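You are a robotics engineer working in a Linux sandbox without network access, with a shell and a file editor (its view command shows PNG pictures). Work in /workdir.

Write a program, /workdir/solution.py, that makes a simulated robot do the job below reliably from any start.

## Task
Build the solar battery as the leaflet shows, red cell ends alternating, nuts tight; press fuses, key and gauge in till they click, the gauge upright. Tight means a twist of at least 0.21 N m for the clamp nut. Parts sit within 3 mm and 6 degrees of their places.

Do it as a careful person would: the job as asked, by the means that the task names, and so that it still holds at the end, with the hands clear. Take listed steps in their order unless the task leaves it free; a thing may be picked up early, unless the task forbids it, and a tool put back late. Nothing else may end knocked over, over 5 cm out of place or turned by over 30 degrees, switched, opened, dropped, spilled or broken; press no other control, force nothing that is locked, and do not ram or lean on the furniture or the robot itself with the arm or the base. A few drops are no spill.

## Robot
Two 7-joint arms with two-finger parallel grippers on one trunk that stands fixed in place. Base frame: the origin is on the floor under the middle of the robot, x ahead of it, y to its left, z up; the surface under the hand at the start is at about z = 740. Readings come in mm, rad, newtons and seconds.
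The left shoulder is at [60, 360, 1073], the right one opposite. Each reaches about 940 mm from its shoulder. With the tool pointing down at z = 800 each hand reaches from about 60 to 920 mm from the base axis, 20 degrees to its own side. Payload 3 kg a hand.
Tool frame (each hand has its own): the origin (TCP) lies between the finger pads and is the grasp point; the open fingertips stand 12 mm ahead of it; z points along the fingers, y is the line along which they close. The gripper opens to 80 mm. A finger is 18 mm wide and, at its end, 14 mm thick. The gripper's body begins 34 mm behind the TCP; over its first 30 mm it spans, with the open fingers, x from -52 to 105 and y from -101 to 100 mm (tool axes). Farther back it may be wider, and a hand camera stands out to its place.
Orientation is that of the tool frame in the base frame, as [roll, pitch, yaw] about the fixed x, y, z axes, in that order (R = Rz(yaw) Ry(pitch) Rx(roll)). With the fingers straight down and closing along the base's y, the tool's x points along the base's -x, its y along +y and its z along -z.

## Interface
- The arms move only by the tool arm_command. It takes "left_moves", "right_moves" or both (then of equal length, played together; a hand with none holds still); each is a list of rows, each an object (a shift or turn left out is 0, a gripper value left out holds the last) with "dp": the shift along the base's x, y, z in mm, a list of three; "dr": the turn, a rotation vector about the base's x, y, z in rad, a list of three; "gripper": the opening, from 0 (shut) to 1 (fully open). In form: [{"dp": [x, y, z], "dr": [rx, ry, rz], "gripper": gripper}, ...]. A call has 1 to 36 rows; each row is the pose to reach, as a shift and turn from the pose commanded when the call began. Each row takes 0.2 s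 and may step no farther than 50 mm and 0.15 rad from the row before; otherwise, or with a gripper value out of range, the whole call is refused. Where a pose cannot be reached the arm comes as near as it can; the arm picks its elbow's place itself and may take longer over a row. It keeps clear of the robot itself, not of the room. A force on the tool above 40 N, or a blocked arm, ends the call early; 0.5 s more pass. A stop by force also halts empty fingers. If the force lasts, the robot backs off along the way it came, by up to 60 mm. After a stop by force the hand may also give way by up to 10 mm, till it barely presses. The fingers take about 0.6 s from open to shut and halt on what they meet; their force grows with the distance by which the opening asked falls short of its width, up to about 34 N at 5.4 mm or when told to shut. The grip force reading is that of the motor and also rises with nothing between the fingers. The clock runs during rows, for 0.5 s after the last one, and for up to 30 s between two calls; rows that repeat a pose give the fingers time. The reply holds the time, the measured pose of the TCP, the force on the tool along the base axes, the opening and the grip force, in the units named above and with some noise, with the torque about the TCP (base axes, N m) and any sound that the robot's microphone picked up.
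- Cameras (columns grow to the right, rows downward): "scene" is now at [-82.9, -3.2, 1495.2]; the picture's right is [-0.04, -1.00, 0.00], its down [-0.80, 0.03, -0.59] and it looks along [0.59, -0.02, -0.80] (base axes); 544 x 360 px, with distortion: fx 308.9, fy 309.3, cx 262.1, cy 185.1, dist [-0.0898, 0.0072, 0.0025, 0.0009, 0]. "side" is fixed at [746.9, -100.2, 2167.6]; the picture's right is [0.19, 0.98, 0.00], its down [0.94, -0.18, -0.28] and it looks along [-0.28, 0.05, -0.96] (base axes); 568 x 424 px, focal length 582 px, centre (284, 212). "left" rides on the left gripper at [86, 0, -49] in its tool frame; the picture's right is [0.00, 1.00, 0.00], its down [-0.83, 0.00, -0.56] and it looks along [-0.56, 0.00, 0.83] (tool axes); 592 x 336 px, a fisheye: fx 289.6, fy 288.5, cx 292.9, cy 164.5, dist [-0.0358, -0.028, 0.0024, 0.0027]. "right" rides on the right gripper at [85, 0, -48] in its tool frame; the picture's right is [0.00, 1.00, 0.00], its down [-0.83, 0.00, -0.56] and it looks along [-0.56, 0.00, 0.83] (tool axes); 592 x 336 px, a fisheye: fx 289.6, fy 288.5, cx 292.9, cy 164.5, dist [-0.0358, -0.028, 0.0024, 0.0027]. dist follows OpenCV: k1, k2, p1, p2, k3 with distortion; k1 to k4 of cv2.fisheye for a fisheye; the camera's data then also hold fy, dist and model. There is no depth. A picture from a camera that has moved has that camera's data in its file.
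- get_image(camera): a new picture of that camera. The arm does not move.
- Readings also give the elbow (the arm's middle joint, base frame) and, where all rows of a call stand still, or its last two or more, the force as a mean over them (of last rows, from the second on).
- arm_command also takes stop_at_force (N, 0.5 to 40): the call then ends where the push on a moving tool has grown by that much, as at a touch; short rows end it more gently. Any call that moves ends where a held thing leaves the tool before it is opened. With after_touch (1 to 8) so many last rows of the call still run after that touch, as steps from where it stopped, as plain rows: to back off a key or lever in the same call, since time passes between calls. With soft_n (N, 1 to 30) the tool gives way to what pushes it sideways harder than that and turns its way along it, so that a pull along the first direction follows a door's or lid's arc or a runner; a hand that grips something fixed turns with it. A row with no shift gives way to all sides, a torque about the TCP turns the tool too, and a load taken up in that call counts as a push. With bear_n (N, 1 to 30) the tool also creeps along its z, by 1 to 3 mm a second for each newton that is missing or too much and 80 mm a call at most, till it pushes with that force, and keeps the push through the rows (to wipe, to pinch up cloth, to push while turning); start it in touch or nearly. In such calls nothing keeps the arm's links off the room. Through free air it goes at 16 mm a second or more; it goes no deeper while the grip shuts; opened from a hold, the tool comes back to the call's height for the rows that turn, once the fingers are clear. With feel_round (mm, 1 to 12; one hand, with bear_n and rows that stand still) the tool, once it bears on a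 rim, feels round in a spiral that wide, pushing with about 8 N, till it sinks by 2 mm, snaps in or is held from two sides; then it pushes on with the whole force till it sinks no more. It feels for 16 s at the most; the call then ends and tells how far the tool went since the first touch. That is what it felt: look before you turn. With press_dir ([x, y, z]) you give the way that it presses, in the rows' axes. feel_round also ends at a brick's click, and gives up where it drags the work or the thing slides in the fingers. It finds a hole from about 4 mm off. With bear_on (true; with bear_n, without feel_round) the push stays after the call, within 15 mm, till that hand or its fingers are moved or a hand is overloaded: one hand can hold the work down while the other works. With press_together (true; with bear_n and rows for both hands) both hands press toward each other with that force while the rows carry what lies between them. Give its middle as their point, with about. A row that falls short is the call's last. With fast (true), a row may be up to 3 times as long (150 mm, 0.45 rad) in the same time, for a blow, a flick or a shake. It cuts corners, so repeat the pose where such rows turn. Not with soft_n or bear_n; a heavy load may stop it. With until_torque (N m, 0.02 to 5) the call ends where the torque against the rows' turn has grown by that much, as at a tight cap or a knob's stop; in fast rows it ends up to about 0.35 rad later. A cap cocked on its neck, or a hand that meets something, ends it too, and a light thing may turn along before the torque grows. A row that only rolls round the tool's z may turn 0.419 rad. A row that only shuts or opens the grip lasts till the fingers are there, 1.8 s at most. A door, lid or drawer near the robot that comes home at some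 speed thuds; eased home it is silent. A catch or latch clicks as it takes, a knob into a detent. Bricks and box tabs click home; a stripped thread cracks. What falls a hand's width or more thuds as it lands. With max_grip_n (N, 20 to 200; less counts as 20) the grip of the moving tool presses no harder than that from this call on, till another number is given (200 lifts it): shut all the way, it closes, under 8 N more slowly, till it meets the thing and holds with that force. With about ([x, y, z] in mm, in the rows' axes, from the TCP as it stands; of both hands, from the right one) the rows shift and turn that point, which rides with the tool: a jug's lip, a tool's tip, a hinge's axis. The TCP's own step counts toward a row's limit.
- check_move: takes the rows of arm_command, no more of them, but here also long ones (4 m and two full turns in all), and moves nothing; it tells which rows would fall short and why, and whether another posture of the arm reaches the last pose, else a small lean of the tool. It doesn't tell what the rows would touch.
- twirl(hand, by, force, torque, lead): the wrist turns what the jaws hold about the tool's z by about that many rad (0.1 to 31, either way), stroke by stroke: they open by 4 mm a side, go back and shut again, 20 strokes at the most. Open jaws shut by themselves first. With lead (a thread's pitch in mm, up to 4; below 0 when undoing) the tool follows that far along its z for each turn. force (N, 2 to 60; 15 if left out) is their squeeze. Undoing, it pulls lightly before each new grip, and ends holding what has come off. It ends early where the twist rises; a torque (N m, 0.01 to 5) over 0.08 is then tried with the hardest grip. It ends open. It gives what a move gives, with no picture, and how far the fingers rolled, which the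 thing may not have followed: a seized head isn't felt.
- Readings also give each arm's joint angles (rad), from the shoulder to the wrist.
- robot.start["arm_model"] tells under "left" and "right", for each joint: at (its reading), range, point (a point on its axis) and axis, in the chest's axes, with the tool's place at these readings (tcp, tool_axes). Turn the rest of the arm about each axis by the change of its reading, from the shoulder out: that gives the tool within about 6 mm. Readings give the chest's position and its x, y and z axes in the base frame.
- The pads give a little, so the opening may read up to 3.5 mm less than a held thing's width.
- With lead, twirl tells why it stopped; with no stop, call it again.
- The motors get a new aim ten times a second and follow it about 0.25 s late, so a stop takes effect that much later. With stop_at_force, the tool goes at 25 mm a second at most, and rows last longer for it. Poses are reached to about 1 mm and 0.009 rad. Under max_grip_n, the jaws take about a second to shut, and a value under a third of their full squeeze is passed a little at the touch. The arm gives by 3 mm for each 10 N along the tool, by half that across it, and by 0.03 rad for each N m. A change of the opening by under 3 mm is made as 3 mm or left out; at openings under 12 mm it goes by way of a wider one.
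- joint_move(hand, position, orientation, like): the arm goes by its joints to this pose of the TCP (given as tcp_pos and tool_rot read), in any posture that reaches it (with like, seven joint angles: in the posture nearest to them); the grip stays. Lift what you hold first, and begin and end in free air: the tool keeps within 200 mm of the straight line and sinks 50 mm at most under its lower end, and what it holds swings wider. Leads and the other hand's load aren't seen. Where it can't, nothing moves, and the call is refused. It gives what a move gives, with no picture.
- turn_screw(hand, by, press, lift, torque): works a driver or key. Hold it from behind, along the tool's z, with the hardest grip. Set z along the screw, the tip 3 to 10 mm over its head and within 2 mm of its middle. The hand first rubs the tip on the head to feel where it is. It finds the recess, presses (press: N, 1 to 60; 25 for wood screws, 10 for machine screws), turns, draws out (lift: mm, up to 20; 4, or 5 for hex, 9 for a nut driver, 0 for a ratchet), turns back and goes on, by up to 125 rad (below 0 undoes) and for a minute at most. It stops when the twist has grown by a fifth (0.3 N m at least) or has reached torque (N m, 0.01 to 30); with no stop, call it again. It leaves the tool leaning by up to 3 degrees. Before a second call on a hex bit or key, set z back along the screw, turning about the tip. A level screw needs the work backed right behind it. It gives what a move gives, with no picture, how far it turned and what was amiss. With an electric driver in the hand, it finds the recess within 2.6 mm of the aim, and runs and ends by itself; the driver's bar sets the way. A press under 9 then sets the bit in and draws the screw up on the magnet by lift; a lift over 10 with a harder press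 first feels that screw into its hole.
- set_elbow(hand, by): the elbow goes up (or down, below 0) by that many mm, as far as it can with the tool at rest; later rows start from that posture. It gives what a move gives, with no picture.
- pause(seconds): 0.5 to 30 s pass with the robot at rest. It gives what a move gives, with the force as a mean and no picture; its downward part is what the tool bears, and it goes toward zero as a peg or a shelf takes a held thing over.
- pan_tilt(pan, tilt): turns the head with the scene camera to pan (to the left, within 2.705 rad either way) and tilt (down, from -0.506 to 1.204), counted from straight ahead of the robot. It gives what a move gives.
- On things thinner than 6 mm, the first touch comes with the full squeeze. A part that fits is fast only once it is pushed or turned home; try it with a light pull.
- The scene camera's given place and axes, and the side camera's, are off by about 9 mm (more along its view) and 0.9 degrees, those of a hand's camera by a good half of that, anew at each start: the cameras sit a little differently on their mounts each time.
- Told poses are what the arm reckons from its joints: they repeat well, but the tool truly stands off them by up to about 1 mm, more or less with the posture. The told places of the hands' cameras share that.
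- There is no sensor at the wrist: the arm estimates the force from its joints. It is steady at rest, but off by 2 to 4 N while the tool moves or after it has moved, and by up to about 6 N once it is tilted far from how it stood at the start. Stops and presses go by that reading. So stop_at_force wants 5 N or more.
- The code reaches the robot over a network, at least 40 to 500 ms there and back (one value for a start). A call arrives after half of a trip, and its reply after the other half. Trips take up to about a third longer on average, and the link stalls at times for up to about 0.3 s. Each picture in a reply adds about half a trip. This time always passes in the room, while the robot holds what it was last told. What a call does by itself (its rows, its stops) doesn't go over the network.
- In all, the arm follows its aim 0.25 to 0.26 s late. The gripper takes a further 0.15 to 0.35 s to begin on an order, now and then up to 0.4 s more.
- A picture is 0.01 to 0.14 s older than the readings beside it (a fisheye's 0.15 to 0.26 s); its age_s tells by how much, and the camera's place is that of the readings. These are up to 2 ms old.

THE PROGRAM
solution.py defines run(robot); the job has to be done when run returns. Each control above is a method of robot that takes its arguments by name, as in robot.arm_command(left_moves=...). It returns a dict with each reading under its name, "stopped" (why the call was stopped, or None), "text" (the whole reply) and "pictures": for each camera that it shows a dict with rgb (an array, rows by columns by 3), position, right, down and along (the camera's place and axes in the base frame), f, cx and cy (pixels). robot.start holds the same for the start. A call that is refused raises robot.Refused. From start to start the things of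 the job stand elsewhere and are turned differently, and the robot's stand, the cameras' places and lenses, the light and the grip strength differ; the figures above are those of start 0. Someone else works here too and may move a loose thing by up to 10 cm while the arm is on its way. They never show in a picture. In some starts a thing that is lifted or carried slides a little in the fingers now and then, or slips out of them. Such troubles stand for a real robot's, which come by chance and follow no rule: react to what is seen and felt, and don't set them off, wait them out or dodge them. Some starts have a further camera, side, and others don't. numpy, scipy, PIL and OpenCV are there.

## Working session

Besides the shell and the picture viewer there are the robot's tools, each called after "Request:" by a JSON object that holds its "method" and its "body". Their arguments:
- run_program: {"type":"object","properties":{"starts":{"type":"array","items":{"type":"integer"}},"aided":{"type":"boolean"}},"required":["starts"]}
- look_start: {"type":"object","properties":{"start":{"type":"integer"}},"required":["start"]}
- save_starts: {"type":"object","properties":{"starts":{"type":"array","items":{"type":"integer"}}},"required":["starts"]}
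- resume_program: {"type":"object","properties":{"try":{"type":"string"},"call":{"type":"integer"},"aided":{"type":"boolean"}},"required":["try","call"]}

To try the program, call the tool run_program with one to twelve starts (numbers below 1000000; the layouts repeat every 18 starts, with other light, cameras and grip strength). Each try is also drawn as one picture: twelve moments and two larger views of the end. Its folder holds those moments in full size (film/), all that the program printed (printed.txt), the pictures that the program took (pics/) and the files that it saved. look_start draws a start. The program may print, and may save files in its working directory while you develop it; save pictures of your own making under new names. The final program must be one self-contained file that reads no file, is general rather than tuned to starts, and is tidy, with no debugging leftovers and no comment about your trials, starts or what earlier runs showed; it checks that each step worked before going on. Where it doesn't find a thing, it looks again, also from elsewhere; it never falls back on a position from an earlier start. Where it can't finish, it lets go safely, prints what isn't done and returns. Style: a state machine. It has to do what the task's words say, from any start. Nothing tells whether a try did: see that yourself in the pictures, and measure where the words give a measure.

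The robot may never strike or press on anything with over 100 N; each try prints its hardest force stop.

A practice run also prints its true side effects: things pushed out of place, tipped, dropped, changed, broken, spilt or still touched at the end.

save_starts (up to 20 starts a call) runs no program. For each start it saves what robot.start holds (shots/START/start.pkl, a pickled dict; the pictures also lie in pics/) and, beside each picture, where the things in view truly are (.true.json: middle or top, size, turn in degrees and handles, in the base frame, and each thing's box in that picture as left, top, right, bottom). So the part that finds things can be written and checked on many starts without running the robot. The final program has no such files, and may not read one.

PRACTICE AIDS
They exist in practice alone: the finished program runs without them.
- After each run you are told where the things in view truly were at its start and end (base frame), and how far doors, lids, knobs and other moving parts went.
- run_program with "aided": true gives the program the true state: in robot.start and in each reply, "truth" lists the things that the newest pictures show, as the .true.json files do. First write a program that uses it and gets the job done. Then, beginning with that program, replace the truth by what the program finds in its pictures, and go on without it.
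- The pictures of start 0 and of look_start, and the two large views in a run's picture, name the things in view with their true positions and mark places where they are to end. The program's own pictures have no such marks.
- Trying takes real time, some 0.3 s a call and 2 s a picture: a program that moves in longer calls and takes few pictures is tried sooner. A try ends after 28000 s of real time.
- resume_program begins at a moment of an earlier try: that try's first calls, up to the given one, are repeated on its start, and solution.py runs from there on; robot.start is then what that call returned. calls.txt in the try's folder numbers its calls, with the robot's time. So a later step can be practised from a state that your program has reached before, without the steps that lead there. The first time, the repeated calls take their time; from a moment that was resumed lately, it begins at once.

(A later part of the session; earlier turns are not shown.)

```bash
cd /workdir && cat src/a_geometry.py src/e_arm.py src/f_room.py src/c_hand.py
```

```text
"""Builds the solar battery of the leaflet with two arms and their hand cameras.

Every thing is known by a model of boxes and cylinders. Colour finds a thing, its edges give its pose, and the same
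models keep the hands clear. A state machine takes the parts in the leaflet's order and checks each one.
Lengths are in mm, angles in rad; a pose is a 4 x 4 matrix in the robot's base frame.
"""
import itertools
import math
from collections import Counter
from contextlib import suppress
from dataclasses import dataclass, field, replace
from functools import cache, cached_property

import cv2
import numpy as np
from scipy import ndimage
from scipy.optimize import least_squares
from scipy.spatial import ConvexHull, cKDTree
from scipy.spatial.transform import Rotation

TABLE_Z = 740.0
PI = math.pi
X, Y, Z = np.eye(3)
DOWN = np.diag([-1.0, 1.0, -1.0])


class Trouble(Exception):
    """A step did not go as planned; the state machine looks again and tries anew."""


# ---------------------------------------------------------------- geometry

def rot(vector):
    return cv2.Rodrigues(np.asarray(vector, float))[0]


def rotvec(matrix):
    return Rotation.from_matrix(matrix[:3, :3]).as_rotvec()


def pose(place=(0, 0, 0), axes=None):
    T = np.eye(4)
    T[:3, 3] = place
    if axes is not None:
        T[:3, :3] = axes
    return T


def inv(T):
    return pose(-T[:3, :3].T @ T[:3, 3], T[:3, :3].T)


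def apply(T, points):
    return np.asarray(points, float) @ T[:3, :3].T + T[:3, 3]


def shifted(T, by):
    return pose(T[:3, 3] + by, T[:3, :3])


def turned(T, by, about):
    R = rot(by)
    return pose(about + R @ (T[:3, 3] - about), R @ T[:3, :3])


def length(v):
    return np.sqrt(np.einsum("...i,...i", v, v))


def unit(v):
    v = np.asarray(v, float)
    return v / np.maximum(length(v), 1e-9)[..., None]


def angle(a, b):
    return math.acos(float(np.clip(unit(a) @ unit(b), -1, 1)))


def wrap(a):
    return (a + PI) % (2 * PI) - PI


def swing(a, b):
    """The smallest turn that takes direction a to direction b."""
    return unit(np.cross(a, b)) * angle(a, b)


def heading(T):
    return math.atan2(T[1, 0], T[0, 0])


def spread(low, high, step):
    """The middles of the pieces, each about a step long, between low and high."""
    n = max(1, round((high - low) / step))
    return low + (np.arange(n) + 0.5) * (high - low) / n


def fenced(low, high, step):
    """Points at most a step apart from low to high, both included."""
    return np.linspace(low, high, max(1, math.ceil((high - low) / step)) + 1)


def lattice(*axes):
    return np.stack(np.meshgrid(*axes, indexing="ij"), -1).reshape(-1, len(axes))


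# ---------------------------------------------------------------- an arm

ROW_SHIFT, ROW_TURN, MOST_ROWS = 45.0, 0.135, 36
WRIST_RADIUS, GIVE = 62.0, 0.33


def yaw_and_tilt(T):
    """A tool's orientation as a turn about the vertical from DOWN, followed by a tilt."""
    tilt = swing(-Z, T[:3, 2])
    return heading(rot(-tilt) @ T[:3, :3] @ DOWN), tilt


def between(A, B, winding=0, shift=ROW_SHIFT, turn=ROW_TURN):
    """Evenly spaced tool poses after A up to B; winding adds full turns about the vertical."""
    (yaw_a, tilt_a), (yaw_b, tilt_b) = yaw_and_tilt(A), yaw_and_tilt(B)
    yaw, way = wrap(yaw_b - yaw_a) + 2 * PI * winding, B[:3, 3] - A[:3, 3]
    lean = max(length(tilt_a), length(tilt_b))
    swept = math.hypot(yaw, length(tilt_b - tilt_a)) * (1 + 0.25 * lean)
    n = max(1, math.ceil(length(way) / shift), math.ceil(swept / turn))
    return [pose(A[:3, 3] + way * t, rot(tilt_a + (tilt_b - tilt_a) * t) @ rot(Z * (yaw_a + yaw * t)) @ DOWN)
            for t in np.arange(1, n + 1) / n]


class Arm:
    def __init__(self, robot, name):
        self.robot, self.name, self.side = robot, name, 1 if name == "left" else -1
        model = robot.start["arm_model"][name]
        chest = pose(robot.start["chest position"], np.array(robot.start["chest axes"]).T)
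        self.zero, self.limits = np.array(model["at"]), np.array(model["range"])
        self.pivots, self.axes = apply(chest, model["point"]), unit(model["axis"]) @ chest[:3, :3].T
        self.home = chest @ pose(model["tcp"], np.array(model["tool_axes"]).T)
        self.lens = Lens()
        self.held = self.grip = self.in_hand = None
        self.clicks = 0
        self.read(robot.start)
        ready = pose([460, 360 * self.side, 1075], DOWN)
        course = self.course(self.joints, self.T, ready)
        self.ready = (course[1], ready) if course else (self.joints, self.T)

    def read(self, reply):
        own = {key[len(self.name) + 1:]: value for key, value in reply.items() if key.startswith(self.name + "_")}
        self.T = pose(own["tcp_pos"], Rotation.from_euler("xyz", own["tool_rot"]).as_matrix())
        self.joints, self.opening = np.array(own["joint angles"]), own["grip_width"]
        self.force, self.torque = np.array(own["contact_force"]), np.array(own["torque"])
        self.text = reply["text"]
        self.clicks += any(line.startswith("heard") and ("snap" in line or "click" in line) for line in self.text.split("\n"))
        if self.held:
            self.held.T = self.T @ self.in_hand

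    def chain(self, joints):
        """The tool's pose at these joint angles, a point on each joint's axis, and the axes."""
        R, at, pivots, axes = np.eye(3), np.zeros(3), [], []
        for pivot, axis, turn in zip(self.pivots, self.axes, joints - self.zero):
            pivots.append(R @ pivot + at)
            axes.append(R @ axis)
            R = R @ rot(axis * turn)
            at = pivots[-1] - R @ pivot
        return pose(at, R) @ self.home, np.array(pivots), np.array(axes)

    def wrist(self, joints):
        """The middles of balls that hold the wrist and the near half of the forearm."""
        T, pivots, axes = self.chain(joints)
        crank = np.linspace(pivots[5], apply(T, -Z * 215), 3)
        forearm = np.linspace(pivots[5], (pivots[5] + pivots[3]) / 2, 5)
        return np.vstack([crank, forearm + 45 * axes[5], forearm - 45 * axes[5]])

    def follow(self, joints, poses):
        """The joint angles after moving through the poses, or None if one is out of comfortable reach."""
        spare = np.array([0.15, 0.15, 0.15, 0.08, 0.15, 0.1, 0.25])
        low, high = np.minimum(self.limits[:, 0] + spare, joints), np.maximum(self.limits[:, 1] - spare, joints)
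        low[3] = min(0.6, joints[3])
        for goal in poses:
            for _ in range(8):
                T, pivots, axes = self.chain(joints)
                error = np.r_[(goal[:3, 3] - T[:3, 3]) / 300, cv2.Rodrigues(goal[:3, :3] @ T[:3, :3].T)[0][:, 0]]
                if length(error) < 0.01:
                    break
                jacobian = np.hstack([np.cross(axes, T[:3, 3] - pivots) / 300, axes]).T
                step = jacobian.T @ np.linalg.solve(jacobian @ jacobian.T + 0.002 * np.eye(6), error)
                joints = np.clip(joints + step, low, high)
            else:
                return None
        return joints

    def course(self, joints, A, B):
        """The winding by which the tool gets from A to B, and the joint angles there; None if there is no way."""
        turn = wrap(yaw_and_tilt(B)[0] - yaw_and_tilt(A)[0])
        for winding in (0, -int(np.sign(turn))):
            wrist = joints[6] + self.side * (turn + 2 * PI * winding)
            if self.limits[6, 0] - 1.5 < wrist < self.limits[6, 1] + 1.5:
                there = self.follow(joints, between(A, B, winding, 150, 0.5))
                if there is not None:
                    return winding, there
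        return None

    def play(self, poses, opening=None, **options):
        """Moves through the poses. Returns why the robot stopped early, or None."""
        while poses:
            turns = np.cumsum([length(rotvec(b @ inv(a))) for a, b in zip([self.T] + poses, poses)])
            n = min(MOST_ROWS, int(np.searchsorted(turns, 3.0)))
            rows = [{"dp": (T[:3, 3] - self.T[:3, 3]).tolist(), "dr": rotvec(T @ inv(self.T)).tolist()} for T in poses[:n]]
            if opening is not None:
                rows[0]["gripper"] = float(np.clip(opening / FULL_OPENING, 0, 1))
            reply = self.robot.arm_command(**{self.name + "_moves": rows}, **options)
            self.read(reply)
            if reply["stopped"] or "out of reach" in self.text:
                return reply["stopped"] or "out of reach"
            poses = poses[n:] and between(self.T, poses[n]) + poses[n + 1:]
        return None

    def travel(self, poses, opening=None):
        """Moves through free air and comes to rest."""
        stopped = self.play(poses + poses[-1:], opening)
        if stopped or length(self.T[:3, 3] - poses[-1][:3, 3]) > 12:
            raise Trouble(f"the {self.name} arm was stopped: {stopped or 'it fell short'}")

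    def line(self, goal, opening=None, shift=ROW_SHIFT):
        self.travel(between(self.T, goal, shift=shift), opening)

    def usual_posture(self):
        """The joint angles that the planner expects at the tool's pose, if the arm has drifted away from them."""
        course = self.course(*self.ready, self.T)
        return course[1] if course and np.abs(course[1] - self.joints).max() > 0.35 else None

    def take_posture(self, joints, T):
        """Goes by the joints to a pose, in the posture nearest to these angles, if the robot allows it."""
        orientation = Rotation.from_matrix(T[:3, :3]).as_euler("xyz")
        with suppress(self.robot.Refused):
            self.read(self.robot.joint_move(hand=self.name, position=T[:3, 3].tolist(),
                                            orientation=orientation.tolist(), like=joints.tolist()))

    def unwound(self, spare):
        """The tool's pose, rolled as far as it takes to have the last joint that far from its ends."""
        roll = np.clip(self.joints[6], self.limits[6, 0] + spare, self.limits[6, 1] - spare) - self.joints[6]
        return turned(self.T, self.chain(self.joints)[2][6] * roll, self.T[:3, 3])

    def fingers(self, opening):
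        """Opens or shuts the fingers and waits for them."""
        self.play([self.T] * 3, opening)

    def touch(self, goal, force, step):
        """Goes slowly to a goal, or till it touches something. Tells whether it did."""
        return bool(self.play(between(self.T, goal, shift=step) + [goal], stop_at_force=force))

    def press(self, force, rows=6, **options):
        """Pushes straight down with a force, and eases off again."""
        self.play([self.T] * rows, bear_n=force, press_dir=[0, 0, -1], **options)
        self.play([shifted(self.T, Z * GIVE * max(0.0, self.force[2] - 2))] * 2)

    def twirl(self, by, torque):
        """Screws down what stands between the fingers. Tells whether the torque was reached."""
        reply = self.robot.twirl(hand=self.name, by=by, force=20, torque=torque, lead=PITCH)
        self.read(reply)
        return "torque asked" in (reply["stopped"] or "")

    def has_lost(self):
        """Whether the fingers have closed over the place of what they held."""
        return self.opening < (4 if self.grip.rough else self.grip.width - 5)


# ---------------------------------------------------------------- room to move

FAR = 20.0


def gap_to(thing, points, margins=0.0):
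    """How far the points stay from a thing beyond their margins, up to FAR."""
    local, shape = apply(inv(thing.T), points), thing.shape
    margins = np.broadcast_to(margins, len(points))
    near = np.all(np.abs(local - shape.middle) < shape.high - shape.middle + FAR + margins[:, None], 1)
    return (shape.distance(local[near]) - margins[near]).min(initial=FAR) if near.any() else FAR


def things_gap(a, b):
    if length(a.middle - b.middle) > a.shape.radius + b.shape.radius + FAR:
        return FAR
    return min(gap_to(q, apply(p.T, p.shape.hull)) for p, q in ((a, b), (b, a)))


def clearance(T, opening, things):
    """The spare room of a hand amid the things and over the table; below 0 the pose is too tight."""
    points = hand_points(T, opening)
    low, high = points.min(0) - FAR, points.max(0) + FAR
    least = min(FAR, (points[:, 2] - TABLE_Z - HAND_MARGINS).min() + 6) if low[2] + FAR > TABLE_Z + 0.5 else -FAR
    for thing in things:
        middle, radius = thing.middle, thing.shape.radius
        if least > -8 and np.all((middle + radius > low) & (middle - radius < high)):
            under = points[:, 2] < middle[2] + radius + FAR
            least = min(least, gap_to(thing, points[under], HAND_MARGINS[under]))
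    return least


def hands_clearance(A, opening_a, B, opening_b):
    """The spare room between two hands."""
    points, least = hand_points(A, opening_a), FAR
    for hull in HAND:
        local = apply(inv(hull.placed(B, opening_b)), points)
        near = length(local - hull.middle) < hull.radius + FAR
        least = (hull.distance(local[near]) - np.maximum(HAND_MARGINS[near], hull.margin)).min(initial=least)
    return least


def wrist_clearance(arm, joints, things):
    """The spare room of an arm's wrist and forearm."""
    points = arm.wrist(joints)
    return min([points[:, 2].min() - TABLE_Z - WRIST_RADIUS] + [gap_to(thing, points, WRIST_RADIUS) for thing in things])


def top_of(thing):
    return apply(thing.T, thing.shape.hull)[:, 2].max()


def foot_of(thing):
    return apply(thing.T, thing.shape.hull)[:, 2].min()


def level_at(point, things):
    """The height of whatever is under a point."""
    level = TABLE_Z
    for thing in things:
        start, way = apply(inv(thing.T), [*point[:2], 2000]), -thing.T[2, :3]
        for solid in thing.shape.solids:
            enter, leave = solid.span(start, way)
            if leave > enter:
                level = max(level, 2000 - enter)
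    return level


# ---------------------------------------------------------------- the hand's own shape, in its tool frame

CAMERA_PLACE, CAMERA_PITCH = np.array([86.0, 0.0, -49.0]), 0.597
CAMERA_AXIS = np.array([-math.sin(CAMERA_PITCH), 0.0, math.cos(CAMERA_PITCH)])
FINGERTIP, FULL_OPENING = 12.0, 80.0
FINGER_MARGIN, BODY_MARGIN = 1.0, 5.0


class Hull:
    """A convex piece of the hand, given by cross sections (z, x from, x to, y from, y to) from the front back.

    side tells which finger it moves with, 0 for none.
    """

    def __init__(self, *sections, side=0):
        self.side, self.margin = side, FINGER_MARGIN if side else BODY_MARGIN
        corners = np.array([(x, y, z) for z, x0, x1, y0, y1 in sections for x in (x0, x1) for y in (y0, y1)], float)
        self.planes = np.unique(ConvexHull(corners).equations.round(5), axis=0)
        self.middle = (corners.min(0) + corners.max(0)) / 2
        self.radius = length(corners - self.middle).max()
        step = 3.5 if side else 9
        rings = [ring for a, b in zip(sections, sections[1:])
                 for ring in np.linspace(a, b, math.ceil(np.abs(np.subtract(a, b)).max() / step) + 1)]
        points = np.unique(np.vstack([lattice(fenced(*sorted(r[1:3]), step), fenced(*sorted(r[3:]), step), r[:1])
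                                      for r in rings]), axis=0)
        self.skin = points[self.distance(points) > -2]

    def distance(self, points):
        return (points @ self.planes[:, :3].T + self.planes[:, 3]).max(-1)

    def hides(self, points, eye, margin):
        height = self.planes[:, :3] @ eye + self.planes[:, 3] - margin
        slope = (points - eye) @ self.planes[:, :3].T
        t = -height / np.where(np.abs(slope) < 1e-9, 1e-9, slope)
        enter, leave = np.where(slope < 0, t, 0).max(1), np.where(slope >= 0, t, 1).min(1)
        return enter < np.minimum(leave, 1)

    def placed(self, T, opening):
        return T @ pose(Y * self.side * opening / 2)


FINGERS = [Hull(*[(z, -x, x, side * y0, side * y1) for z, x, y0, y1 in piece], side=side) for side in (-1, 1) for piece in (
    [(FINGERTIP, 8.5, 0, 13), (-6, 9.5, 0, 13.5)],
    [(-6, 9.5, 6, 13.5), (-23, 10.5, 11, 24.5), (-34, 10.5, 11, 24.5)])]
PALM = Hull((-33, -11, 11, -91, 91), (-48, -15, 15, -102, 102), (-72, -21, 21, -104, 104), (-140, -24, 24, -92, 92))
HAND = [*FINGERS, PALM,
        Hull((-41, -53, -28, -18, 18), (-86, -53, -28, -18, 18)),
        Hull((-44, 86, 95, -14, 14), (-59, 69, 106, -14, 14), (-76, 72, 90, -14, 14)),
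        Hull((-60, 68, 80, -6, 6), (-82, 20, 74, -6, 6), (-94, 20, 34, -6, 6)),
        Hull((-76, -32, 32, -32, 32), (-100, -44, 44, -44, 44), (-200, -46, 46, -46, 46))]
HAND_SKIN = np.vstack([hull.skin for hull in HAND])
HAND_SIDES, HAND_MARGINS = np.vstack([np.tile([hull.side, hull.margin], (len(hull.skin), 1)) for hull in HAND]).T


def hand_points(T, opening):
    return apply(T, HAND_SKIN + np.outer(HAND_SIDES, Y) * opening / 2)
```

```bash
cd /workdir && cat src/d_vision.py
```

```text
# ---------------------------------------------------------------- pictures

def ramp(value, zero, one):
    return np.clip((value - zero) / (one - zero), 0, 1)


def band(value, a, b, c, d):
    return ramp(value, a, b) * ramp(value, d, c)


class Lens:
    """What is learnt about one camera: how it truly sits on its mount, and how it shows the table's green."""

    def __init__(self):
        self.mount = np.zeros(6)
        self.greens = []

    def balance(self, rgb):
        hue, saturation, value = cv2.split(cv2.cvtColor(rgb, cv2.COLOR_RGB2HSV))
        table = (hue > 38) & (hue < 80) & (saturation > 35) & (value > 30) & (value < 215)
        if table.mean() > 0.08 or not self.greens:
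            self.greens.append(np.median(rgb[table], 0) if table.any() else np.array([92.0, 110.0, 84.0]))
        cast = np.median([g / g[1] for g in self.greens], 0)
        return np.array([0.835, 1.0, 0.765]) / cast * 110 / np.median([g[1] for g in self.greens])


class View:
    """A picture and the camera that took it. hands are the (pose, opening) of the hands that may hide things."""

    def __init__(self, picture, lens, hands=()):
        self.lens = lens
        self.image = (picture["rgb"] * lens.balance(picture["rgb"])).astype(np.float32)
        u, _, vt = np.linalg.svd(np.array([picture["right"], picture["down"], picture["along"]], float).T)
        self.told = pose(picture["position"], u @ vt)
        self.focal = np.array([picture["f"], picture.get("fy", picture["f"])], float)
        self.centre = np.array([picture["cx"], picture["cy"]], float)
        self.dist = np.array(picture.get("dist", np.zeros(5)), float)
        self.fisheye = picture.get("model") == "fisheye"
        self.hulls = []
        for T, opening in hands:
            own = length(apply(T, CAMERA_PLACE) - self.eye) < 30
            if own or length(T[:3, 3] - self.eye) < 400 or not self.fisheye:
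                self.hulls += [(hull.placed(T, opening), hull) for hull in ([*FINGERS, PALM] if own else HAND)]

    @property
    def T(self):
        return self.told @ pose(self.lens.mount[:3], rot(self.lens.mount[3:]))

    @property
    def eye(self):
        return apply(self.told, self.lens.mount[:3])

    def project(self, points):
        """Pixels of the points; those outside the lens's field fall far outside the picture."""
        q = apply(inv(self.T), points)
        k, radius = self.dist, length(q[..., :2])
        off_axis = np.arctan2(radius, q[..., 2])
        if self.fisheye:
            t2 = off_axis ** 2
            bent = off_axis * (1 + t2 * (k[0] + t2 * (k[1] + t2 * (k[2] + t2 * k[3]))))
            m = q[..., :2] * (bent / np.maximum(radius, 1e-9))[..., None]
        else:
            x, y = (q[..., i] / np.maximum(q[..., 2], 1) for i in (0, 1))
            r2 = x * x + y * y
            g = 1 + r2 * (k[0] + r2 * (k[1] + r2 * k[4]))
            m = np.stack([x * g + 2 * k[2] * x * y + k[3] * (r2 + 2 * x * x),
                          y * g + k[2] * (r2 + 2 * y * y) + 2 * k[3] * x * y], -1)
        return np.where((off_axis < 0.98)[..., None], m * self.focal + self.centre, -1000.0)

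    def slopes(self, points):
        """The points' pixels, and how these change per mm along each base axis."""
        pixels = self.project(points + np.vstack([np.zeros(3), 0.01 * np.eye(3)])[:, None])
        return pixels[0], np.moveaxis(pixels[1:] - pixels[0], 0, -1) / 0.01

    def inside(self, pixels, border=3):
        rows, columns = self.image.shape[:2]
        return np.all((pixels > border) & (pixels < [columns - 1 - border, rows - 1 - border]), -1)

    def sees(self, points, things=(), margin=1.5):
        """Which points are in the picture and hidden neither by a hand nor by one of the things."""
        seen, eye = self.inside(self.project(points)), self.eye
        if not seen.any():
            return seen
        middle = points[seen].mean(0)
        extent, way = length(points[seen] - middle).max() + margin, middle - eye

        def in_the_way(centre, radius):
            t = min(max((centre - eye) @ way / (way @ way), 0), 1)
            return math.dist(centre, eye + t * way) < radius + extent * min(1, 1.3 * t + 0.2)

        for T, hull in self.hulls:
            if in_the_way(apply(T, hull.middle), hull.radius):
                seen[seen] = ~hull.hides(apply(inv(T), points[seen]), apply(inv(T), eye), margin)
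        for thing in things:
            if in_the_way(thing.middle, thing.shape.radius):
                seen[seen] = ~thing.hides(points[seen], eye)
        return seen

    def covered(self, things, colours=None):
        """The pixels that the hands and the things take up; if colours are given, only their pieces in those."""
        mask = np.zeros(self.image.shape[:2], np.uint8)
        clouds = [apply(thing.T, wire) for thing in things for colour, wire in thing.shape.wires
                  if colours is None or colour in colours]
        clouds += [apply(T, hull.skin) for T, hull in self.hulls if hull is not PALM]
        for cloud in clouds:
            pixels = self.project(cloud)
            pixels = np.rint(pixels[pixels[:, 0] > -1000]).astype(np.int32)
            if len(pixels) > 2:
                cv2.fillConvexPoly(mask, cv2.convexHull(pixels), 1)
        return cv2.dilate(mask, np.ones((5, 5), np.uint8)) > 0

    @cached_property
    def colours(self):
        """For each pixel, how well it fits each of COLOURS, from 0 to 255."""
        rgb = cv2.GaussianBlur(self.image, (0, 0), 0.7)
        hue = (cv2.cvtColor(rgb, cv2.COLOR_RGB2HSV)[..., 0] + 60) % 360 - 60
        value = rgb.max(-1)
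        depth = (value - rgb.min(-1)) / (value + 10)
        green = (rgb[..., 1] - (rgb[..., 0] + rgb[..., 2]) / 2) / (value + 50)
        plain = ramp(depth * (value + 10) / (value + 25), 0.27, 0.19) * ramp(green, 0.085, 0.055)
        fits = {"table": band(hue, 68, 82, 165, 185) * ramp(green, 0.045, 0.08),
                "red": band(hue, -35, -22, 9, 15) * ramp(depth, 0.22, 0.36),
                "orange": band(hue, 9, 15, 36, 44) * ramp(depth, 0.4, 0.54),
                "yellow": band(hue, 32, 39, 54, 60) * ramp(depth, 0.38, 0.52),
                "lime": band(hue, 47, 54, 72, 82) * ramp(depth, 0.3, 0.42),
                "blue": band(hue, 180, 195, 240, 255) * ramp(depth, 0.26, 0.4),
                "wood": band(hue, 8, 15, 38, 48) * band(depth, 0.18, 0.28, 0.58, 0.7),
                "black": plain * ramp(value, 95, 70),
                "grey": plain * band(value, 25, 45, 150, 185),
                "white": plain * ramp(value, 95, 135),
                "brass": band(hue, 12, 22, 65, 80) * ramp(depth, 0.15, 0.3),
                "metal": plain * ramp(value, 45, 75)}
        return (255 * np.stack([fits[colour] for colour in COLOURS])).astype(np.uint8)

    @cached_property
    def ridges(self):
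        """For each pixel, the edges near it: a complex number whose angle is twice that of their normal."""
        rgb = cv2.GaussianBlur(self.image, (0, 0), 0.7)
        rise = cv2.Sobel(rgb, -1, 1, 0, scale=0.125) + 1j * cv2.Sobel(rgb, -1, 0, 1, scale=0.125)
        doubled = np.sum(rise ** 2, -1) / (25 + 0.25 * rgb.mean(-1)) ** 2
        doubled *= ramp(np.sqrt(np.abs(doubled)), 0.05, 0.3) / (np.abs(doubled) + 1e-9)
        return ndimage.gaussian_filter(doubled, 1.0).astype(np.complex64)

    def index(self, pixels):
        rows, columns = self.image.shape[:2]
        return tuple(np.clip(pixels[..., k] + 0.5, 0, size - 1).astype(int) for k, size in ((1, rows), (0, columns)))

    def likeness(self, pixels, paints):
        """How well the pixels fit the colours of these numbers, from 0 to 1."""
        return self.colours[(paints, *self.index(pixels))] / 255.0

    def sample(self, pixels):
        flat = pixels.reshape(len(pixels), -1, 2).astype(np.float32)
        colours = cv2.remap(self.image, flat, None, cv2.INTER_CUBIC, borderMode=cv2.BORDER_REPLICATE)
        return colours.reshape(*pixels.shape[:-1], 3)


# ---------------------------------------------------------------- poses from edges

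@dataclass
class Edges:
    """A model's edge points in one view: how far off the picture's edges lie, in pixels across each edge."""
    points: np.ndarray
    slope: np.ndarray
    offset: np.ndarray
    trust: np.ndarray


def edge_points(view, shape, T, others):
    """The shape's edge points that the view should show, with their pixels, slopes and directions in the picture."""
    local, tangents = shape.contours(apply(inv(T), view.eye))
    points = apply(T, local)
    seen = view.sees(points + 0.5 * unit(view.eye - points), others)
    points, tangents = points[seen], tangents[seen] @ T[:3, :3].T
    pixels, slopes = view.slopes(points)
    along, scale = np.einsum("nij,nj->ni", slopes, tangents), np.abs(slopes).max((1, 2), initial=0)
    keep = (length(along) > 0.25 * scale) & (scale < 20)
    return points[keep], pixels[keep], slopes[keep], unit(along[keep])


def ridge_match(shape, T, views, others, shifts, most=300):
    """For each shift of the pose, how well the shape's edges lie near like edges of the pictures."""
    total, count = np.zeros(len(shifts)), 1
    for view in views:
        points, pixels, slopes, along = edge_points(view, shape, T, others)
        k = thinned(np.arange(len(points)), most)
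        near = view.ridges[view.index(pixels[k] + moved(slopes[k], shifts))]
        total, count = total - (near @ (along[k] @ [1, -1j]) ** 2).real, count + len(k)
    return total / count


def moved(slopes, shifts):
    """How far each of the shifts takes each point in the picture."""
    return (shifts @ slopes.reshape(-1, 3).T).reshape(len(shifts), -1, 2)


def thinned(items, most):
    if len(items) <= most:
        return items
    return items[np.unique((np.arange(most) * 0.61803 % 1 * len(items)).astype(int))]


def snapped(shape, T, views, others, shifts, turns):
    """The best by its edges among the pose's shifts and turns about the vertical."""
    poses = [turned(T, Z * turn, apply(T, shape.middle)) for turn in turns]
    scores = np.array([ridge_match(shape, P, views, others, shifts) for P in poses])
    turn, shift = np.unravel_index(scores.argmax(), scores.shape)
    return shifted(poses[turn], shifts[shift])


def find_edges(view, shape, T, others, reach):
    """Looks up to reach pixels to both sides of each edge point that the view should show."""
    points, pixels, slopes, along = edge_points(view, shape, T, others)
    if len(points) < 3:
        return Edges(np.zeros((0, 3)), np.zeros((0, 3)), np.zeros(0), np.zeros(0))
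    across = along[:, ::-1] * [1, -1]
    steps = np.arange(-round(2 * reach) - 3, round(2 * reach) + 4) / 2
    grid = (pixels[:, None, None] + steps[:, None, None] * across[:, None, None]
            + np.array([-1.0, 0.0, 1.0])[:, None] * along[:, None, None])
    profile = ndimage.gaussian_filter1d(view.sample(grid).mean(2), 0.8, axis=1, mode="nearest")
    change = length(profile[:, 2:] - profile[:, :-2])
    before, here, after, steps = change[:, :-2], change[:, 1:-1], change[:, 2:], steps[2:-2]
    contrast = here / (25 + 0.25 * profile[:, 2:-2].mean(-1))
    merit = np.sqrt(contrast) * np.exp(-0.5 * (steps / (0.8 * reach)) ** 2) * ((here >= before) & (here > after))
    pick = np.arange(len(points)), merit.argmax(1)
    bend = np.minimum(before[pick] - 2 * here[pick] + after[pick], -1e-6)
    offset = steps[pick[1]] + 0.5 * np.clip(0.5 * (before[pick] - after[pick]) / bend, -0.5, 0.5)
    trust = ramp(contrast[pick], 0.06, 0.35) * (merit[pick] > 0)
    return Edges(points, np.einsum("ni,nij->nj", across, slopes), offset, trust)


def weights(edges, reach):
    """Edges that lie far off count less, and so do those down at the table, where shadows pass for edges."""
    clear = 0.05 + ramp(edges.points[:, 2] - TABLE_Z, 1.5, 4)
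    return edges.trust * clear / (1 + (edges.offset / (0.3 * reach)) ** 2) ** 2


@dataclass
class Leeway:
    """How far a pose may be from what was expected: shifts along and turns about some axes."""
    shift: tuple
    turn: tuple
    axes: np.ndarray = field(default_factory=lambda: np.eye(3))

    def stiffness(self):
        frame = np.kron(np.eye(2), self.axes)
        return frame @ np.diag(1 / np.square([*self.shift, *self.turn])) @ frame.T


STANDING = Leeway((30, 30, 0.15), (0.001, 0.001, 0.5))
LOOSE = Leeway((10, 10, 4), (0.2, 0.2, 0.3))
MOUNT_SPREAD = np.array([8, 8, 15, 0.02, 0.02, 0.02])
UNCALIBRATED = Leeway((30, 30, 10), (0.01, 0.01, 0.5))


def pose_rows(edges, middle):
    return np.hstack([edges.slope, np.cross(edges.points - middle, edges.slope)])


def pose_error(shape, T, expected):
    return np.r_[apply(T, shape.middle) - apply(expected, shape.middle), rotvec(T @ inv(expected))]


def nudged(shape, T, step):
    return shifted(turned(T, step[3:], apply(T, shape.middle)), step[:3])


def fit(shape, expected, views, leeway, others=(), reaches=(5, 4, 3, 2, 2, 1.5, 1.5)):
    """The pose near the expected one at which the shape's edges lie best on those in the views."""
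    T, stiffness = expected, leeway.stiffness()
    for reach in reaches:
        normal, pull = stiffness.copy(), -stiffness @ pose_error(shape, T, expected)
        for view in views:
            edges = find_edges(view, shape, T, others, reach)
            rows = pose_rows(edges, apply(T, shape.middle))
            weighted = rows.T * weights(edges, reach)
            normal += weighted @ rows
            pull += weighted @ edges.offset
        T = nudged(shape, T, np.linalg.solve(normal, pull))
    return T


def edge_match(shape, T, views, others=()):
    """The share of the shape's edge points in sight that lie on an edge of the picture, and their number."""
    found = [find_edges(view, shape, T, others, 2) for view in views]
    hits = np.concatenate([e.trust * np.exp(-0.5 * (e.offset / 0.7) ** 2) for e in found])
    return hits.sum() / max(len(hits), 1), len(hits)


def calibrate(lens, views, things, reaches):
    """Fits a camera's mount together with the standing things that its views show."""
    starts, n = [thing.T for thing in things], len(things)
    mount_stiffness = np.diag(1 / MOUNT_SPREAD ** 2)
    for reach in reaches:
        normal, pull = np.zeros((6 * n + 6, 6 * n + 6)), np.zeros(6 * n + 6)
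        normal[:6, :6], pull[:6] = mount_stiffness, -mount_stiffness @ lens.mount
        for k, (thing, start) in enumerate(zip(things, starts)):
            own = np.arange(6 * k + 6, 6 * k + 12)
            stiffness = Leeway((30, 30, 0.5), (0.001, 0.001, 0.5)).stiffness()
            normal[np.ix_(own, own)] += stiffness
            pull[own] -= stiffness @ pose_error(thing.shape, thing.T, start)
            for view in views:
                edges = find_edges(view, thing.shape, thing.T, [t for t in things if t is not thing], reach)
                of_mount = -pose_rows(edges, view.eye) @ np.kron(np.eye(2), view.told[:3, :3])
                rows, used = np.hstack([of_mount, pose_rows(edges, thing.middle)]), np.r_[0:6, own]
                weighted = rows.T * weights(edges, reach)
                normal[np.ix_(used, used)] += weighted @ rows
                pull[used] += weighted @ edges.offset
        step = np.linalg.solve(normal, pull)
        lens.mount = lens.mount + step[:6]
        for k, thing in enumerate(things):
            thing.T = nudged(thing.shape, thing.T, step[6 * k + 6:6 * k + 12])


# ---------------------------------------------------------------- poses from colour

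def colour_match(shape, T, views, others=(), shifts=np.zeros((1, 3)), most=260):
    """For each shift of the pose: the pixels that have the shape's colours, and the pixels that it covers."""
    good, covered = np.zeros(len(shifts)), 0.0
    for view in views:
        eye = apply(inv(T), view.eye)
        facing = np.sum(unit(eye - shape.skin) * shape.normal, 1)
        k = thinned(np.flatnonzero(facing > 0.1), most)
        stride = np.sum(facing > 0.1) / max(len(k), 1)
        k = k[~shape.hides(shape.skin[k] + 0.3 * shape.normal[k], eye)]
        points = apply(T, shape.skin[k] + 0.3 * shape.normal[k])
        seen = view.sees(points, others)
        if seen.any():
            k, points = k[seen], points[seen]
            pixels, slopes = view.slopes(points)
            area = stride * shape.area[k] * facing[k] * (view.focal[0] / length(points - view.eye)) ** 2
            good += view.likeness(pixels + moved(slopes, shifts), shape.paint[k]) @ area
            covered += area.sum()
    return good, covered


def resting(shape, axes, at, level):
    """The pose in which the shape, turned so, lies on a level with its middle over a point."""
    T = pose(axes=axes)
    return shifted(T, [*(at[:2] - apply(T, shape.middle)[:2]), level - apply(T, shape.hull)[:, 2].min()])


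def placements(shape, rest, at, level, views, others, radius, turns):
    """The shape in one of its rests at each turn about the vertical, shifted to where its colours fit best."""
    stride = max(radius / 5, 1.5)
    shifts = lattice(*[np.arange(-radius, radius + 0.1, stride)] * 2, [0])
    found = []
    for turn in turns:
        T = resting(shape, rot(Z * turn) @ rest, at, level)
        good, covered = colour_match(shape, T, views, others, shifts)
        found.append((2 * good.max() - covered, shifted(T, shifts[good.argmax()])))
    return found


def find_case(view):
    """The case's rough pose, from its grey deck and dark pockets amid the table; None if the view doesn't show it."""
    grid = lattice(np.arange(200, 950, 5.0), np.arange(-500, 550, 5.0), [TABLE_Z + 36])
    pixels = view.project(grid)
    maps = {c: (view.likeness(pixels, COLOURS.index(c)) * view.inside(pixels)).reshape(150, -1)
            for c in ("table", "grey", "black")}
    maps["pocket"], maps["around"] = maps["black"] * (1 - maps["grey"] / 2), 1 - np.maximum(maps["grey"], maps["black"])
    around = lattice(*[np.arange(-200, 201, 5.0)] * 2, [0])
    guesses = []
    for turn in np.arange(-0.8, 0.81, 0.08):
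        x, y, _ = (around @ rot(Z * turn)).T
        body = (np.abs(x + 38) < 75) & (np.abs(y) < 125)
        pockets = (np.abs(x) < 27) & (np.abs(y) < 80)
        zones = {"grey": body & ~pockets, "pocket": pockets, "around": ~body & (np.abs(x + 45) < 110) & (np.abs(y) < 150)}
        score = np.prod([cv2.filter2D(maps[c], -1, zone.reshape(81, 81) / zone.sum()) for c, zone in zones.items()], 0)
        guesses.append((score.max(), pose([*grid[score.argmax(), :2], TABLE_Z], rot(Z * turn))))
    T = max(guesses, key=lambda guess: guess[0])[1]
    shifts = lattice(*[np.arange(-24, 25, 3.0)] * 2, np.arange(-18, 19, 6.0))
    T = snapped(CASE, T, [view], (), shifts, np.arange(-0.2, 0.21, 0.025))
    T = fit(CASE, T, [view], UNCALIBRATED, reaches=(3, 3, 2, 2, 2))
    match, count = edge_match(CASE, T, [view])
    return T if match > 0.45 and count > 300 else None


def calibrate_on_case(lens, views):
    """Finds how a hand camera sits on its mount, from views of the case from several sides. Returns its pose."""
    lens.mount = np.zeros(6)
    corners = lattice((-113, 37), (-125, 125), (DECK,))
    sightings = [(view, T) for view in views if (T := find_case(view)) is not None]
    if len(sightings) < 3:
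        raise Trouble("the hand's camera doesn't show the case")
    pixels = [view.project(apply(T, corners)) for view, T in sightings]

    def standing(p):
        return pose([p[6], p[7], TABLE_Z], rot(Z * p[8]))

    def misfit(p):
        lens.mount = p[:6]
        off = [view.project(apply(standing(p), corners)) - seen for (view, _), seen in zip(sightings, pixels)]
        return np.r_[np.clip(off, -200, 200).ravel(), p[:6] / MOUNT_SPREAD]

    first = sightings[0][1]
    best = least_squares(misfit, np.r_[np.zeros(6), first[:2, 3], heading(first)], loss="soft_l1", x_scale="jac").x
    lens.mount, case = best[:6], Thing(CASE, standing(best))
    calibrate(lens, views, [case], (3, 3, 2, 2, 1.5, 1.5, 1.5))
    if edge_match(CASE, case.T, views)[0] < 0.55:
        raise Trouble("the views of the case don't agree")
    return case.T
```

```bash
cd /workdir && cat src/b_models.py
```

```text
# ---------------------------------------------------------------- shapes

class Box:
    def __init__(self, x, y, z, colour=None):
        self.low, self.high = np.array([x, y, z], float).T
        self.middle, self.half = (self.low + self.high) / 2, (self.high - self.low) / 2
        self.colour = colour

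    def distance(self, points):
        d = np.abs(points - self.middle) - self.half
        return length(np.maximum(d, 0)) + np.minimum(d.max(-1), 0)

    def span(self, start, way):
        """Where the lines start + t * way enter and leave."""
        way = np.where(np.abs(way) < 1e-9, 1e-9, way)
        a, b = (self.low - start) / way, (self.high - start) / way
        return np.minimum(a, b).max(-1), np.maximum(a, b).min(-1)

    def faces(self, step, spacing=spread):
        """Points on the surface, their normals and the area that each stands for."""
        for k, side in itertools.product(range(3), (-1, 1)):
            if self.half[k] == 0 and side < 0:
                continue
            axes = [spacing(lo, hi, step) for lo, hi in zip(self.low, self.high)]
            axes[k] = [self.middle[k] + side * self.half[k]]
            points = lattice(*axes)
            area = 4 * np.prod(np.delete(self.half, k))
            if area > 0:
                yield points, np.tile(np.eye(3)[k] * side, (len(points), 1)), area / len(points)

    def edges(self, step):
        """Points on the edges, their tangents and the normals of the two faces that meet there."""
        flat = self.half[2] == 0
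        for k, si, sj in itertools.product(range(3), (-1, 1), (-1, 1)):
            i, j = [n for n in range(3) if n != k]
            if self.half[k] < 1.5 or (flat and sj < 0):
                continue
            along = spread(self.low[k] + 0.7, self.high[k] - 0.7, step)
            points = np.tile(self.middle, (len(along), 1))
            points[:, k] = along
            points[:, i] += si * self.half[i]
            points[:, j] += sj * self.half[j]
            e = np.eye(3)
            yield [points] + [np.tile(v, (len(along), 1)) for v in (e[k], Z if flat else e[i] * si, e[j] * sj)]


class Cylinder:
    """Its axis is along z."""

    def __init__(self, diameter, z, colour=None, at=(0, 0)):
        self.radius, self.colour = diameter / 2, colour
        self.low = np.array([at[0] - self.radius, at[1] - self.radius, z[0]], float)
        self.high = np.array([at[0] + self.radius, at[1] + self.radius, z[1]], float)
        self.middle, self.half = (self.low + self.high) / 2, (self.high - self.low) / 2

    def distance(self, points):
        q = points - self.middle
        d = np.stack([length(q[..., :2]) - self.radius, np.abs(q[..., 2]) - self.half[2]], -1)
        return length(np.maximum(d, 0)) + np.minimum(d.max(-1), 0)

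    def span(self, start, way):
        q = start - self.middle
        a = np.maximum(np.sum(way[..., :2] ** 2, -1), 1e-9)
        b = np.sum(q[..., :2] * way[..., :2], -1)
        square = b * b - a * (np.sum(q[..., :2] ** 2, -1) - self.radius ** 2)
        root = np.sqrt(np.maximum(square, 0))
        rise = np.where(np.abs(way[..., 2]) < 1e-9, 1e-9, way[..., 2])
        lo, hi = (-self.half[2] - q[..., 2]) / rise, (self.half[2] - q[..., 2]) / rise
        enter = np.maximum((-b - root) / a, np.minimum(lo, hi))
        leave = np.minimum((-b + root) / a, np.maximum(lo, hi))
        return enter, np.where(square > 0, leave, -np.inf)

    def ring(self, radius, step):
        a = np.arange(n := max(8, round(2 * PI * radius / step))) * 2 * PI / n
        return np.stack([np.cos(a), np.sin(a), 0 * a], -1)

    def faces(self, step, spacing=spread):
        if self.half[2] > 0:
            out, rise = self.ring(self.radius, step), spacing(-self.half[2], self.half[2], step)
            points = (self.middle + out * self.radius + rise[:, None, None] * Z).reshape(-1, 3)
            yield points, np.tile(out, (len(rise), 1)), 4 * PI * self.radius * self.half[2] / len(points)
        disc = lattice(*[spread(-self.radius, self.radius, min(step, self.radius))] * 2, [0])
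        disc = disc[length(disc) < self.radius]
        for side in (1, -1) if self.half[2] > 0 else (1,):
            normals = np.tile(Z * side, (len(disc), 1))
            yield self.middle + disc + normals * self.half[2], normals, PI * self.radius ** 2 / len(disc)

    def edges(self, step):
        out = self.ring(self.radius, step)
        for side in (1, -1) if self.half[2] > 0 else (1,):
            cap = np.tile(Z * side, (len(out), 1))
            points = self.middle + out * self.radius + cap * self.half[2]
            yield [points, np.cross(Z, out), out if self.half[2] > 0 else cap, cap]

    def outline(self, eye, step):
        """The two lines along which the mantle is seen edge-on from the eye."""
        toward = (eye - self.middle) * [1, 1, 0]
        rise = spread(0.7 - self.half[2], self.half[2] - 0.7, step)
        if self.half[2] < 1.5 or length(toward) < 1.2 * self.radius:
            return
        for side in (-1, 1):
            out = rot(Z * side * math.acos(self.radius / length(toward))) @ unit(toward)
            yield self.middle + out * self.radius + rise[:, None] * Z, np.tile(Z, (len(rise), 1)), out


def box(sx, sy, z, colour=None, at=(0, 0)):
    return Box((at[0] - sx / 2, at[0] + sx / 2), (at[1] - sy / 2, at[1] + sy / 2), z, colour)


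def patch(sx, sy, z, colour, at=(0, 0)):
    return box(sx, sy, (z, z), colour, at)


def spot(diameter, z, colour, at=(0, 0)):
    return Cylinder(diameter, (z, z), colour, at)


@dataclass(eq=False)
class Grip:
    """A way to hold a part: the tool's pose in the part's frame, and the width between the pads.

    hanging is the part's turn when the fingers come straight down on it. A rough grip may turn the part as it shuts.
    """
    T: np.ndarray
    width: float
    cost: float
    hanging: np.ndarray
    rough: bool = False

    @property
    def approach(self):
        return -self.hanging[2]


def grips(tips, closing, approach, width, leans=(), cost=0.0, turns=2):
    """The fingers come along approach till their tips reach a point, at each of the turns about that line and
    leaning either way about the line along which they close."""
    found = []
    for k, lean in itertools.product(range(turns), (0, *leans, *-np.array(leans))):
        y = rot(approach * 2 * PI * k / turns) @ closing
        z = rot(y * lean) @ approach
        pad = np.array(tips) - approach * (9 * math.cos(lean) + 8.5 * abs(math.sin(lean)))
        found.append(Grip(pose(pad - 3 * z, np.array([np.cross(y, z), y, z]).T), width, cost + 6 * abs(lean),
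                          DOWN @ [np.cross(y, approach), y, approach]))
    return found


def flank_grips(depth, z, closing, width, leans, cost=0.0):
    """The fingers come from either side at a height, till their tips are that deep past the part's axis."""
    across = np.cross(closing, Z)
    return [grip for way in (across, -across) for grip in grips(way * depth + Z * z, closing, way, width, leans, cost)]


class Shape:
    """A rigid thing, upright as in the leaflet, with its origin under its middle.

    marks are flat patches and holes on faces that look up. rests are the turns in which it can lie, the usual one
    first. folds is the number of turns about z that leave it alike, 0 for a round thing.
    """

    def __init__(self, name, solids, marks=(), step=2.5, folds=1, rests=((0, 0, 0),), grips=()):
        self.name, self.solids, self.marks, self.step = name, solids, marks, step
        self.folds, self.rests, self.grips = folds, [rot(r) for r in rests], grips
        self.low, self.high = np.min([s.low for s in solids], 0), np.max([s.high for s in solids], 0)
        self.middle, self.radius = (self.low + self.high) / 2, length(self.high - self.low) / 2
        self.colour = max(solids, key=lambda s: np.prod(s.half)).colour
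        self.wires = [(s.colour, np.vstack([p for p, _, _ in s.faces(12, fenced)])) for s in (*solids, *marks)]
        self.hull = np.vstack([p for s in solids for p, _, _ in s.faces(max(4, step), fenced)])
        self.hull = self.hull[self.distance(self.hull) > -0.1]

        edges = [np.vstack(c) for c in zip(*(e for s in (*solids, *marks) for e in s.edges(step)))]
        bare = self.distance(edges[0] + 0.3 * (edges[2] + edges[3])) > 0.1
        self.edge, self.tangent, self.face_a, self.face_b = (c[bare] for c in edges)

        skin = []
        for solid in (*solids, *marks):
            for points, normals, area in solid.faces(1.2 * step):
                keep = self.distance(points + 0.3 * normals) > 0.1
                for mark in marks[marks.index(solid) + 1:] if solid in marks else marks:
                    keep &= mark.distance(points) > 0.05
                if solid.colour and keep.any():
                    n = keep.sum()
                    skin.append((points[keep], normals[keep], np.full(n, area), np.full(n, COLOURS.index(solid.colour))))
        self.skin, self.normal, self.area, self.paint = (np.concatenate(c) for c in zip(*skin))

    def distance(self, points):
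        return np.min([s.distance(points) for s in self.solids], 0)

    def hides(self, points, eye):
        """Which points (in the shape's frame) it hides from the eye."""
        way, hidden = eye - points, np.zeros(len(points), bool)
        for solid in self.solids:
            enter, leave = solid.span(points, way)
            hidden |= (leave > np.maximum(enter, 0)) & (enter < 1)
        return hidden

    def contours(self, eye):
        """The points on edges and outlines that the eye sees, and their tangents, in the shape's frame."""
        look = unit(eye - self.edge)
        a, b = np.sum(look * self.face_a, 1), np.sum(look * self.face_b, 1)
        facing = np.maximum(a, b) > 0.12
        points, tangents = [self.edge[facing]], [self.tangent[facing]]
        lifted = [(self.edge + 0.3 * (self.face_a + self.face_b))[facing]]
        for solid in self.solids:
            if isinstance(solid, Cylinder):
                for line, along, out in solid.outline(eye, self.step):
                    points.append(line)
                    tangents.append(along)
                    lifted.append(line + 0.3 * out)
        seen = ~self.hides(np.vstack(lifted), eye)
        return np.vstack(points)[seen], np.vstack(tangents)[seen]


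# ---------------------------------------------------------------- the things of the job

COLOURS = ["table", "red", "orange", "yellow", "lime", "blue", "wood", "black", "grey", "white", "brass", "metal"]

DECK, FLOOR, SHOULDER, ROD_TOP = 32.0, 8.0, 135.0, 162.0
SOCKET_X = -80.0
FUSE_Y = {"red": 98.0, "blue": 52.0, "yellow": 6.0}
KEY_Y, GAUGE_Y = -46.0, -100.0
POCKET_Y, SLOT_Y, ROD_Y = (66.0, 22.0, -22.0, -66.0), (44.0, 0.0, -44.0), (110.0, -110.0)
POST_X, WASHER_TOP, PITCH = 15.0, 107.0, 1.25
RACK_FLOOR, RACK_Y = 5.0, (45.0, 0.0, -45.0)

CASE = Shape("case", [
    Box((-113, -37), (-125, 125), (5, DECK), "grey"), Box((-37, 37), (-125, 125), (5, 40), "grey"),
    Box((-116, 40), (-128, 128), (0, 5)),
    *[Cylinder(14, (40, SHOULDER), at=(0, y)) for y in ROD_Y],
    *[Cylinder(8, (SHOULDER, ROD_TOP), at=(0, y)) for y in ROD_Y]], [
    *[patch(53.6, 28.6, 40, "black", (0, y)) for y in POCKET_Y],
    *[patch(59.4, 9.4, 40, "black", (0, y)) for y in SLOT_Y],
    *[patch(4, 23, DECK, "black", (SOCKET_X, y)) for y in FUSE_Y.values()],
    *[patch(13, 40, DECK, colour, (SOCKET_X - 23, y)) for colour, y in FUSE_Y.items()],
    spot(12.8, DECK, "black", (SOCKET_X, KEY_Y)), spot(30.8, DECK, "black", (SOCKET_X, GAUGE_Y))], step=5)
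BLOCK = Shape("wooden block", [box(50, 200, (0, 22), "wood")], step=5, folds=2)
RACK = Shape("rack", [box(80, 140, (0, 20), "wood")], step=5, folds=2)
FULL_RACK = Shape(
    "full rack", [*RACK.solids, *[box(58, 8, (20, RACK_FLOOR + 75), "lime", (0, y)) for y in RACK_Y]], step=5, folds=2)
LEAFLET = Shape("leaflet", [box(300, 420, (0, 4), "metal")], step=10, rests=[(0, -PI / 3, 0)])

LEANS = (0.15, 0.3, 0.45)
UPRIGHT, UPSIDE_DOWN, ON_X, ON_Y = np.array([(0, 0, 0), (PI, 0, 0), (0, PI / 2, 0), (PI / 2, 0, 0)])
FUSES = {colour: Shape(
    colour + " fuse", [box(9, 29, (12, 34), colour), *[box(2, 8, (0, 12), "metal", (0, y)) for y in (-7, 7)]],
    step=2, folds=2, rests=[ON_X, UPRIGHT, UPSIDE_DOWN, ON_Y],
    grips=[*grips((0, 0, 18), X, -Z, 9, LEANS), *grips((0, 0, 23), Y, -Z, 29, LEANS, 6), *grips((0, 0, 28), X, Z, 9, LEANS),
           *[grip for z, cost in ((12, 1.5), (15, 0.7), (18, 0), (24, 0.5)) for grip in flank_grips(3, z, Y, 29, LEANS, cost)]])
    for colour in FUSE_Y}
KEY = Shape(
    "key", [box(9.4, 33.2, (20.5, 37.7), "red"), Cylinder(22, (16, 19), "red"), Cylinder(12, (0, 16), "red")],
    step=2, folds=2, rests=[(0, 1.89, 0), UPRIGHT, UPSIDE_DOWN, ON_Y],
    grips=[*grips((0, 0, 22.5), X, -Z, 9, LEANS), *grips((0, 0, 14), X, Z, 12, LEANS), *flank_grips(6, 3.5, X, 12, LEANS, 3),
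           *[grip for z, depth, cost in ((21, 7.5, 1), (24, 6.5, 0.5), (27, 5.5, 0), (24, 4, 2))
             for grip in flank_grips(depth, z, Y, 34, (0.15, 0.32, 0.5), cost)]])
GAUGE = Shape(
    "gauge", [Cylinder(38, (14, 26), "black"), Cylinder(30, (0, 14), "black")], [spot(33, 26, "white")],
    folds=0, rests=[UPRIGHT, UPSIDE_DOWN, ON_X],
    grips=[*grips((0, 0, 16.5), Y, -Z, 38, LEANS[:2], turns=16), *grips((0, 0, 11), Y, Z, 30, LEANS[:2], turns=4),
           *flank_grips(9, 2.5, Y, 30, LEANS), *flank_grips(9, 24, Y, 38, LEANS)])
INSULATOR = Shape(
    "insulating plate", [box(58, 8, (0, 75), "lime")], step=4, folds=2, rests=[UPRIGHT, ON_Y, ON_X],
    grips=[*grips((0, 0, 56), X, -Z, 58, LEANS),
           *[grip for x in (0, -18, 18) for grip in grips((x, 0, 56), Y, -Z, 8, LEANS, 1 + abs(x) / 9)],
           *flank_grips(2.5, 37, X, 58, LEANS), *flank_grips(-6, 37, Y, 8, LEANS)])
CELL = Shape(
    "cell", [box(52, 27, (0, 105), "blue"),
             *[Cylinder(14, (105, WASHER_TOP), "metal", (x, 0)) for x in (-POST_X, POST_X)],
             *[Cylinder(6, (WASHER_TOP, 117), "metal", (x, 0)) for x in (-POST_X, POST_X)]],
    [patch(26, 27, 105, "red", (-13, 0)), patch(26, 27, 105, "black", (13, 0))], step=3.5,
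    rests=[UPRIGHT, ON_Y, -ON_Y, ON_X, -ON_X],
    grips=[*grips((0, 0, 84), X, -Z, 52, LEANS),
           *[grip for x in (0, -12, 12) for grip in grips((x, 0, 86), Y, -Z, 27, LEANS, 1 + abs(x) / 3)],
           *flank_grips(9, 52, X, 52, LEANS), *flank_grips(3, 52, Y, 27, LEANS)])
LINK = Shape(
    "link", [box(14.8, 18, (3, 19), "orange"), box(15, 61.5, (0, 3), "orange")],
    [spot(8.2, 3, None, (0, y)) for y in (-22, 22)], step=2, folds=2, rests=[UPRIGHT, ON_X, UPSIDE_DOWN],
    grips=[*grips((0, 0, 5), X, -Z, 15, LEANS), *grips((0, 0, 5), Y, -Z, 18, LEANS, 3), *grips((0, 0, 7), Y, Z, 61.5, LEANS),
           *flank_grips(6, 1.5, Y, 61.5, LEANS), *flank_grips(6, 13, Y, 18, LEANS[:2])])
TERMINALS = {colour: Shape(
    colour + " terminal", [Cylinder(18, (0, 19), colour), Cylinder(12, (19, 37), colour), Cylinder(8, (37, 43), "brass")],
    step=2, folds=0, rests=[UPRIGHT, ON_X],
    grips=[*grips((0, 0, 23), Y, -Z, 12, LEANS[:2], turns=12), *flank_grips(7.5, 8, Y, 18, LEANS)])
    for colour in ("red", "black")}
PRESSURE_PLATE = Shape(
    "pressure plate", [box(54, 248, (0, 12), "white")],
    [*[spot(9.6, 12, None, (0, y)) for y in ROD_Y], *[spot(15, 12, None, (-POST_X, y)) for y in (66, -66)],
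     patch(16, 16, 12, "red", (8, 66)), patch(16, 16, 12, "black", (8, -66))], step=4,
    grips=[grip for y in (0, -12, 12) for grip in grips((0, y, 1.5), X, -Z, 54, LEANS[:2], abs(y) / 3)])
NUT = Shape(
    "nut", [Cylinder(30, (4, 17), "black"), Cylinder(18, (0, 4))], [spot(8.8, 17, "black")],
    step=2, folds=0, rests=[UPRIGHT, UPSIDE_DOWN, ON_X],
    grips=[*grips((0, 0, 5), Y, -Z, 30, turns=12), *grips((0, 0, 15), Y, Z, 30, LEANS[:2], turns=4),
           *flank_grips(6, 10.5, Y, 30, LEANS), *flank_grips(6, 7, Y, 30, LEANS, 1)])


@dataclass(eq=False)
class Thing:
    shape: Shape
    T: np.ndarray
    fitted: bool = False
    quality: float = 0.0

    @property
    def middle(self):
        return apply(self.T, self.shape.middle)

    @property
    def upright(self):
        return self.T[2, 2] > 0.9

    @property
    def upside_down(self):
        return self.T[2, 2] < -0.8

    def hides(self, points, eye):
        way = eye - points
        t = np.clip(np.sum((self.middle - points) * way, 1) / np.sum(way * way, 1), 0, 1)
        near = length(points + t[:, None] * way - self.middle) < self.shape.radius
        if near.any():
            back = inv(self.T)
            near[near] = self.shape.hides(apply(back, points[near]), apply(back, eye))
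        return near
```

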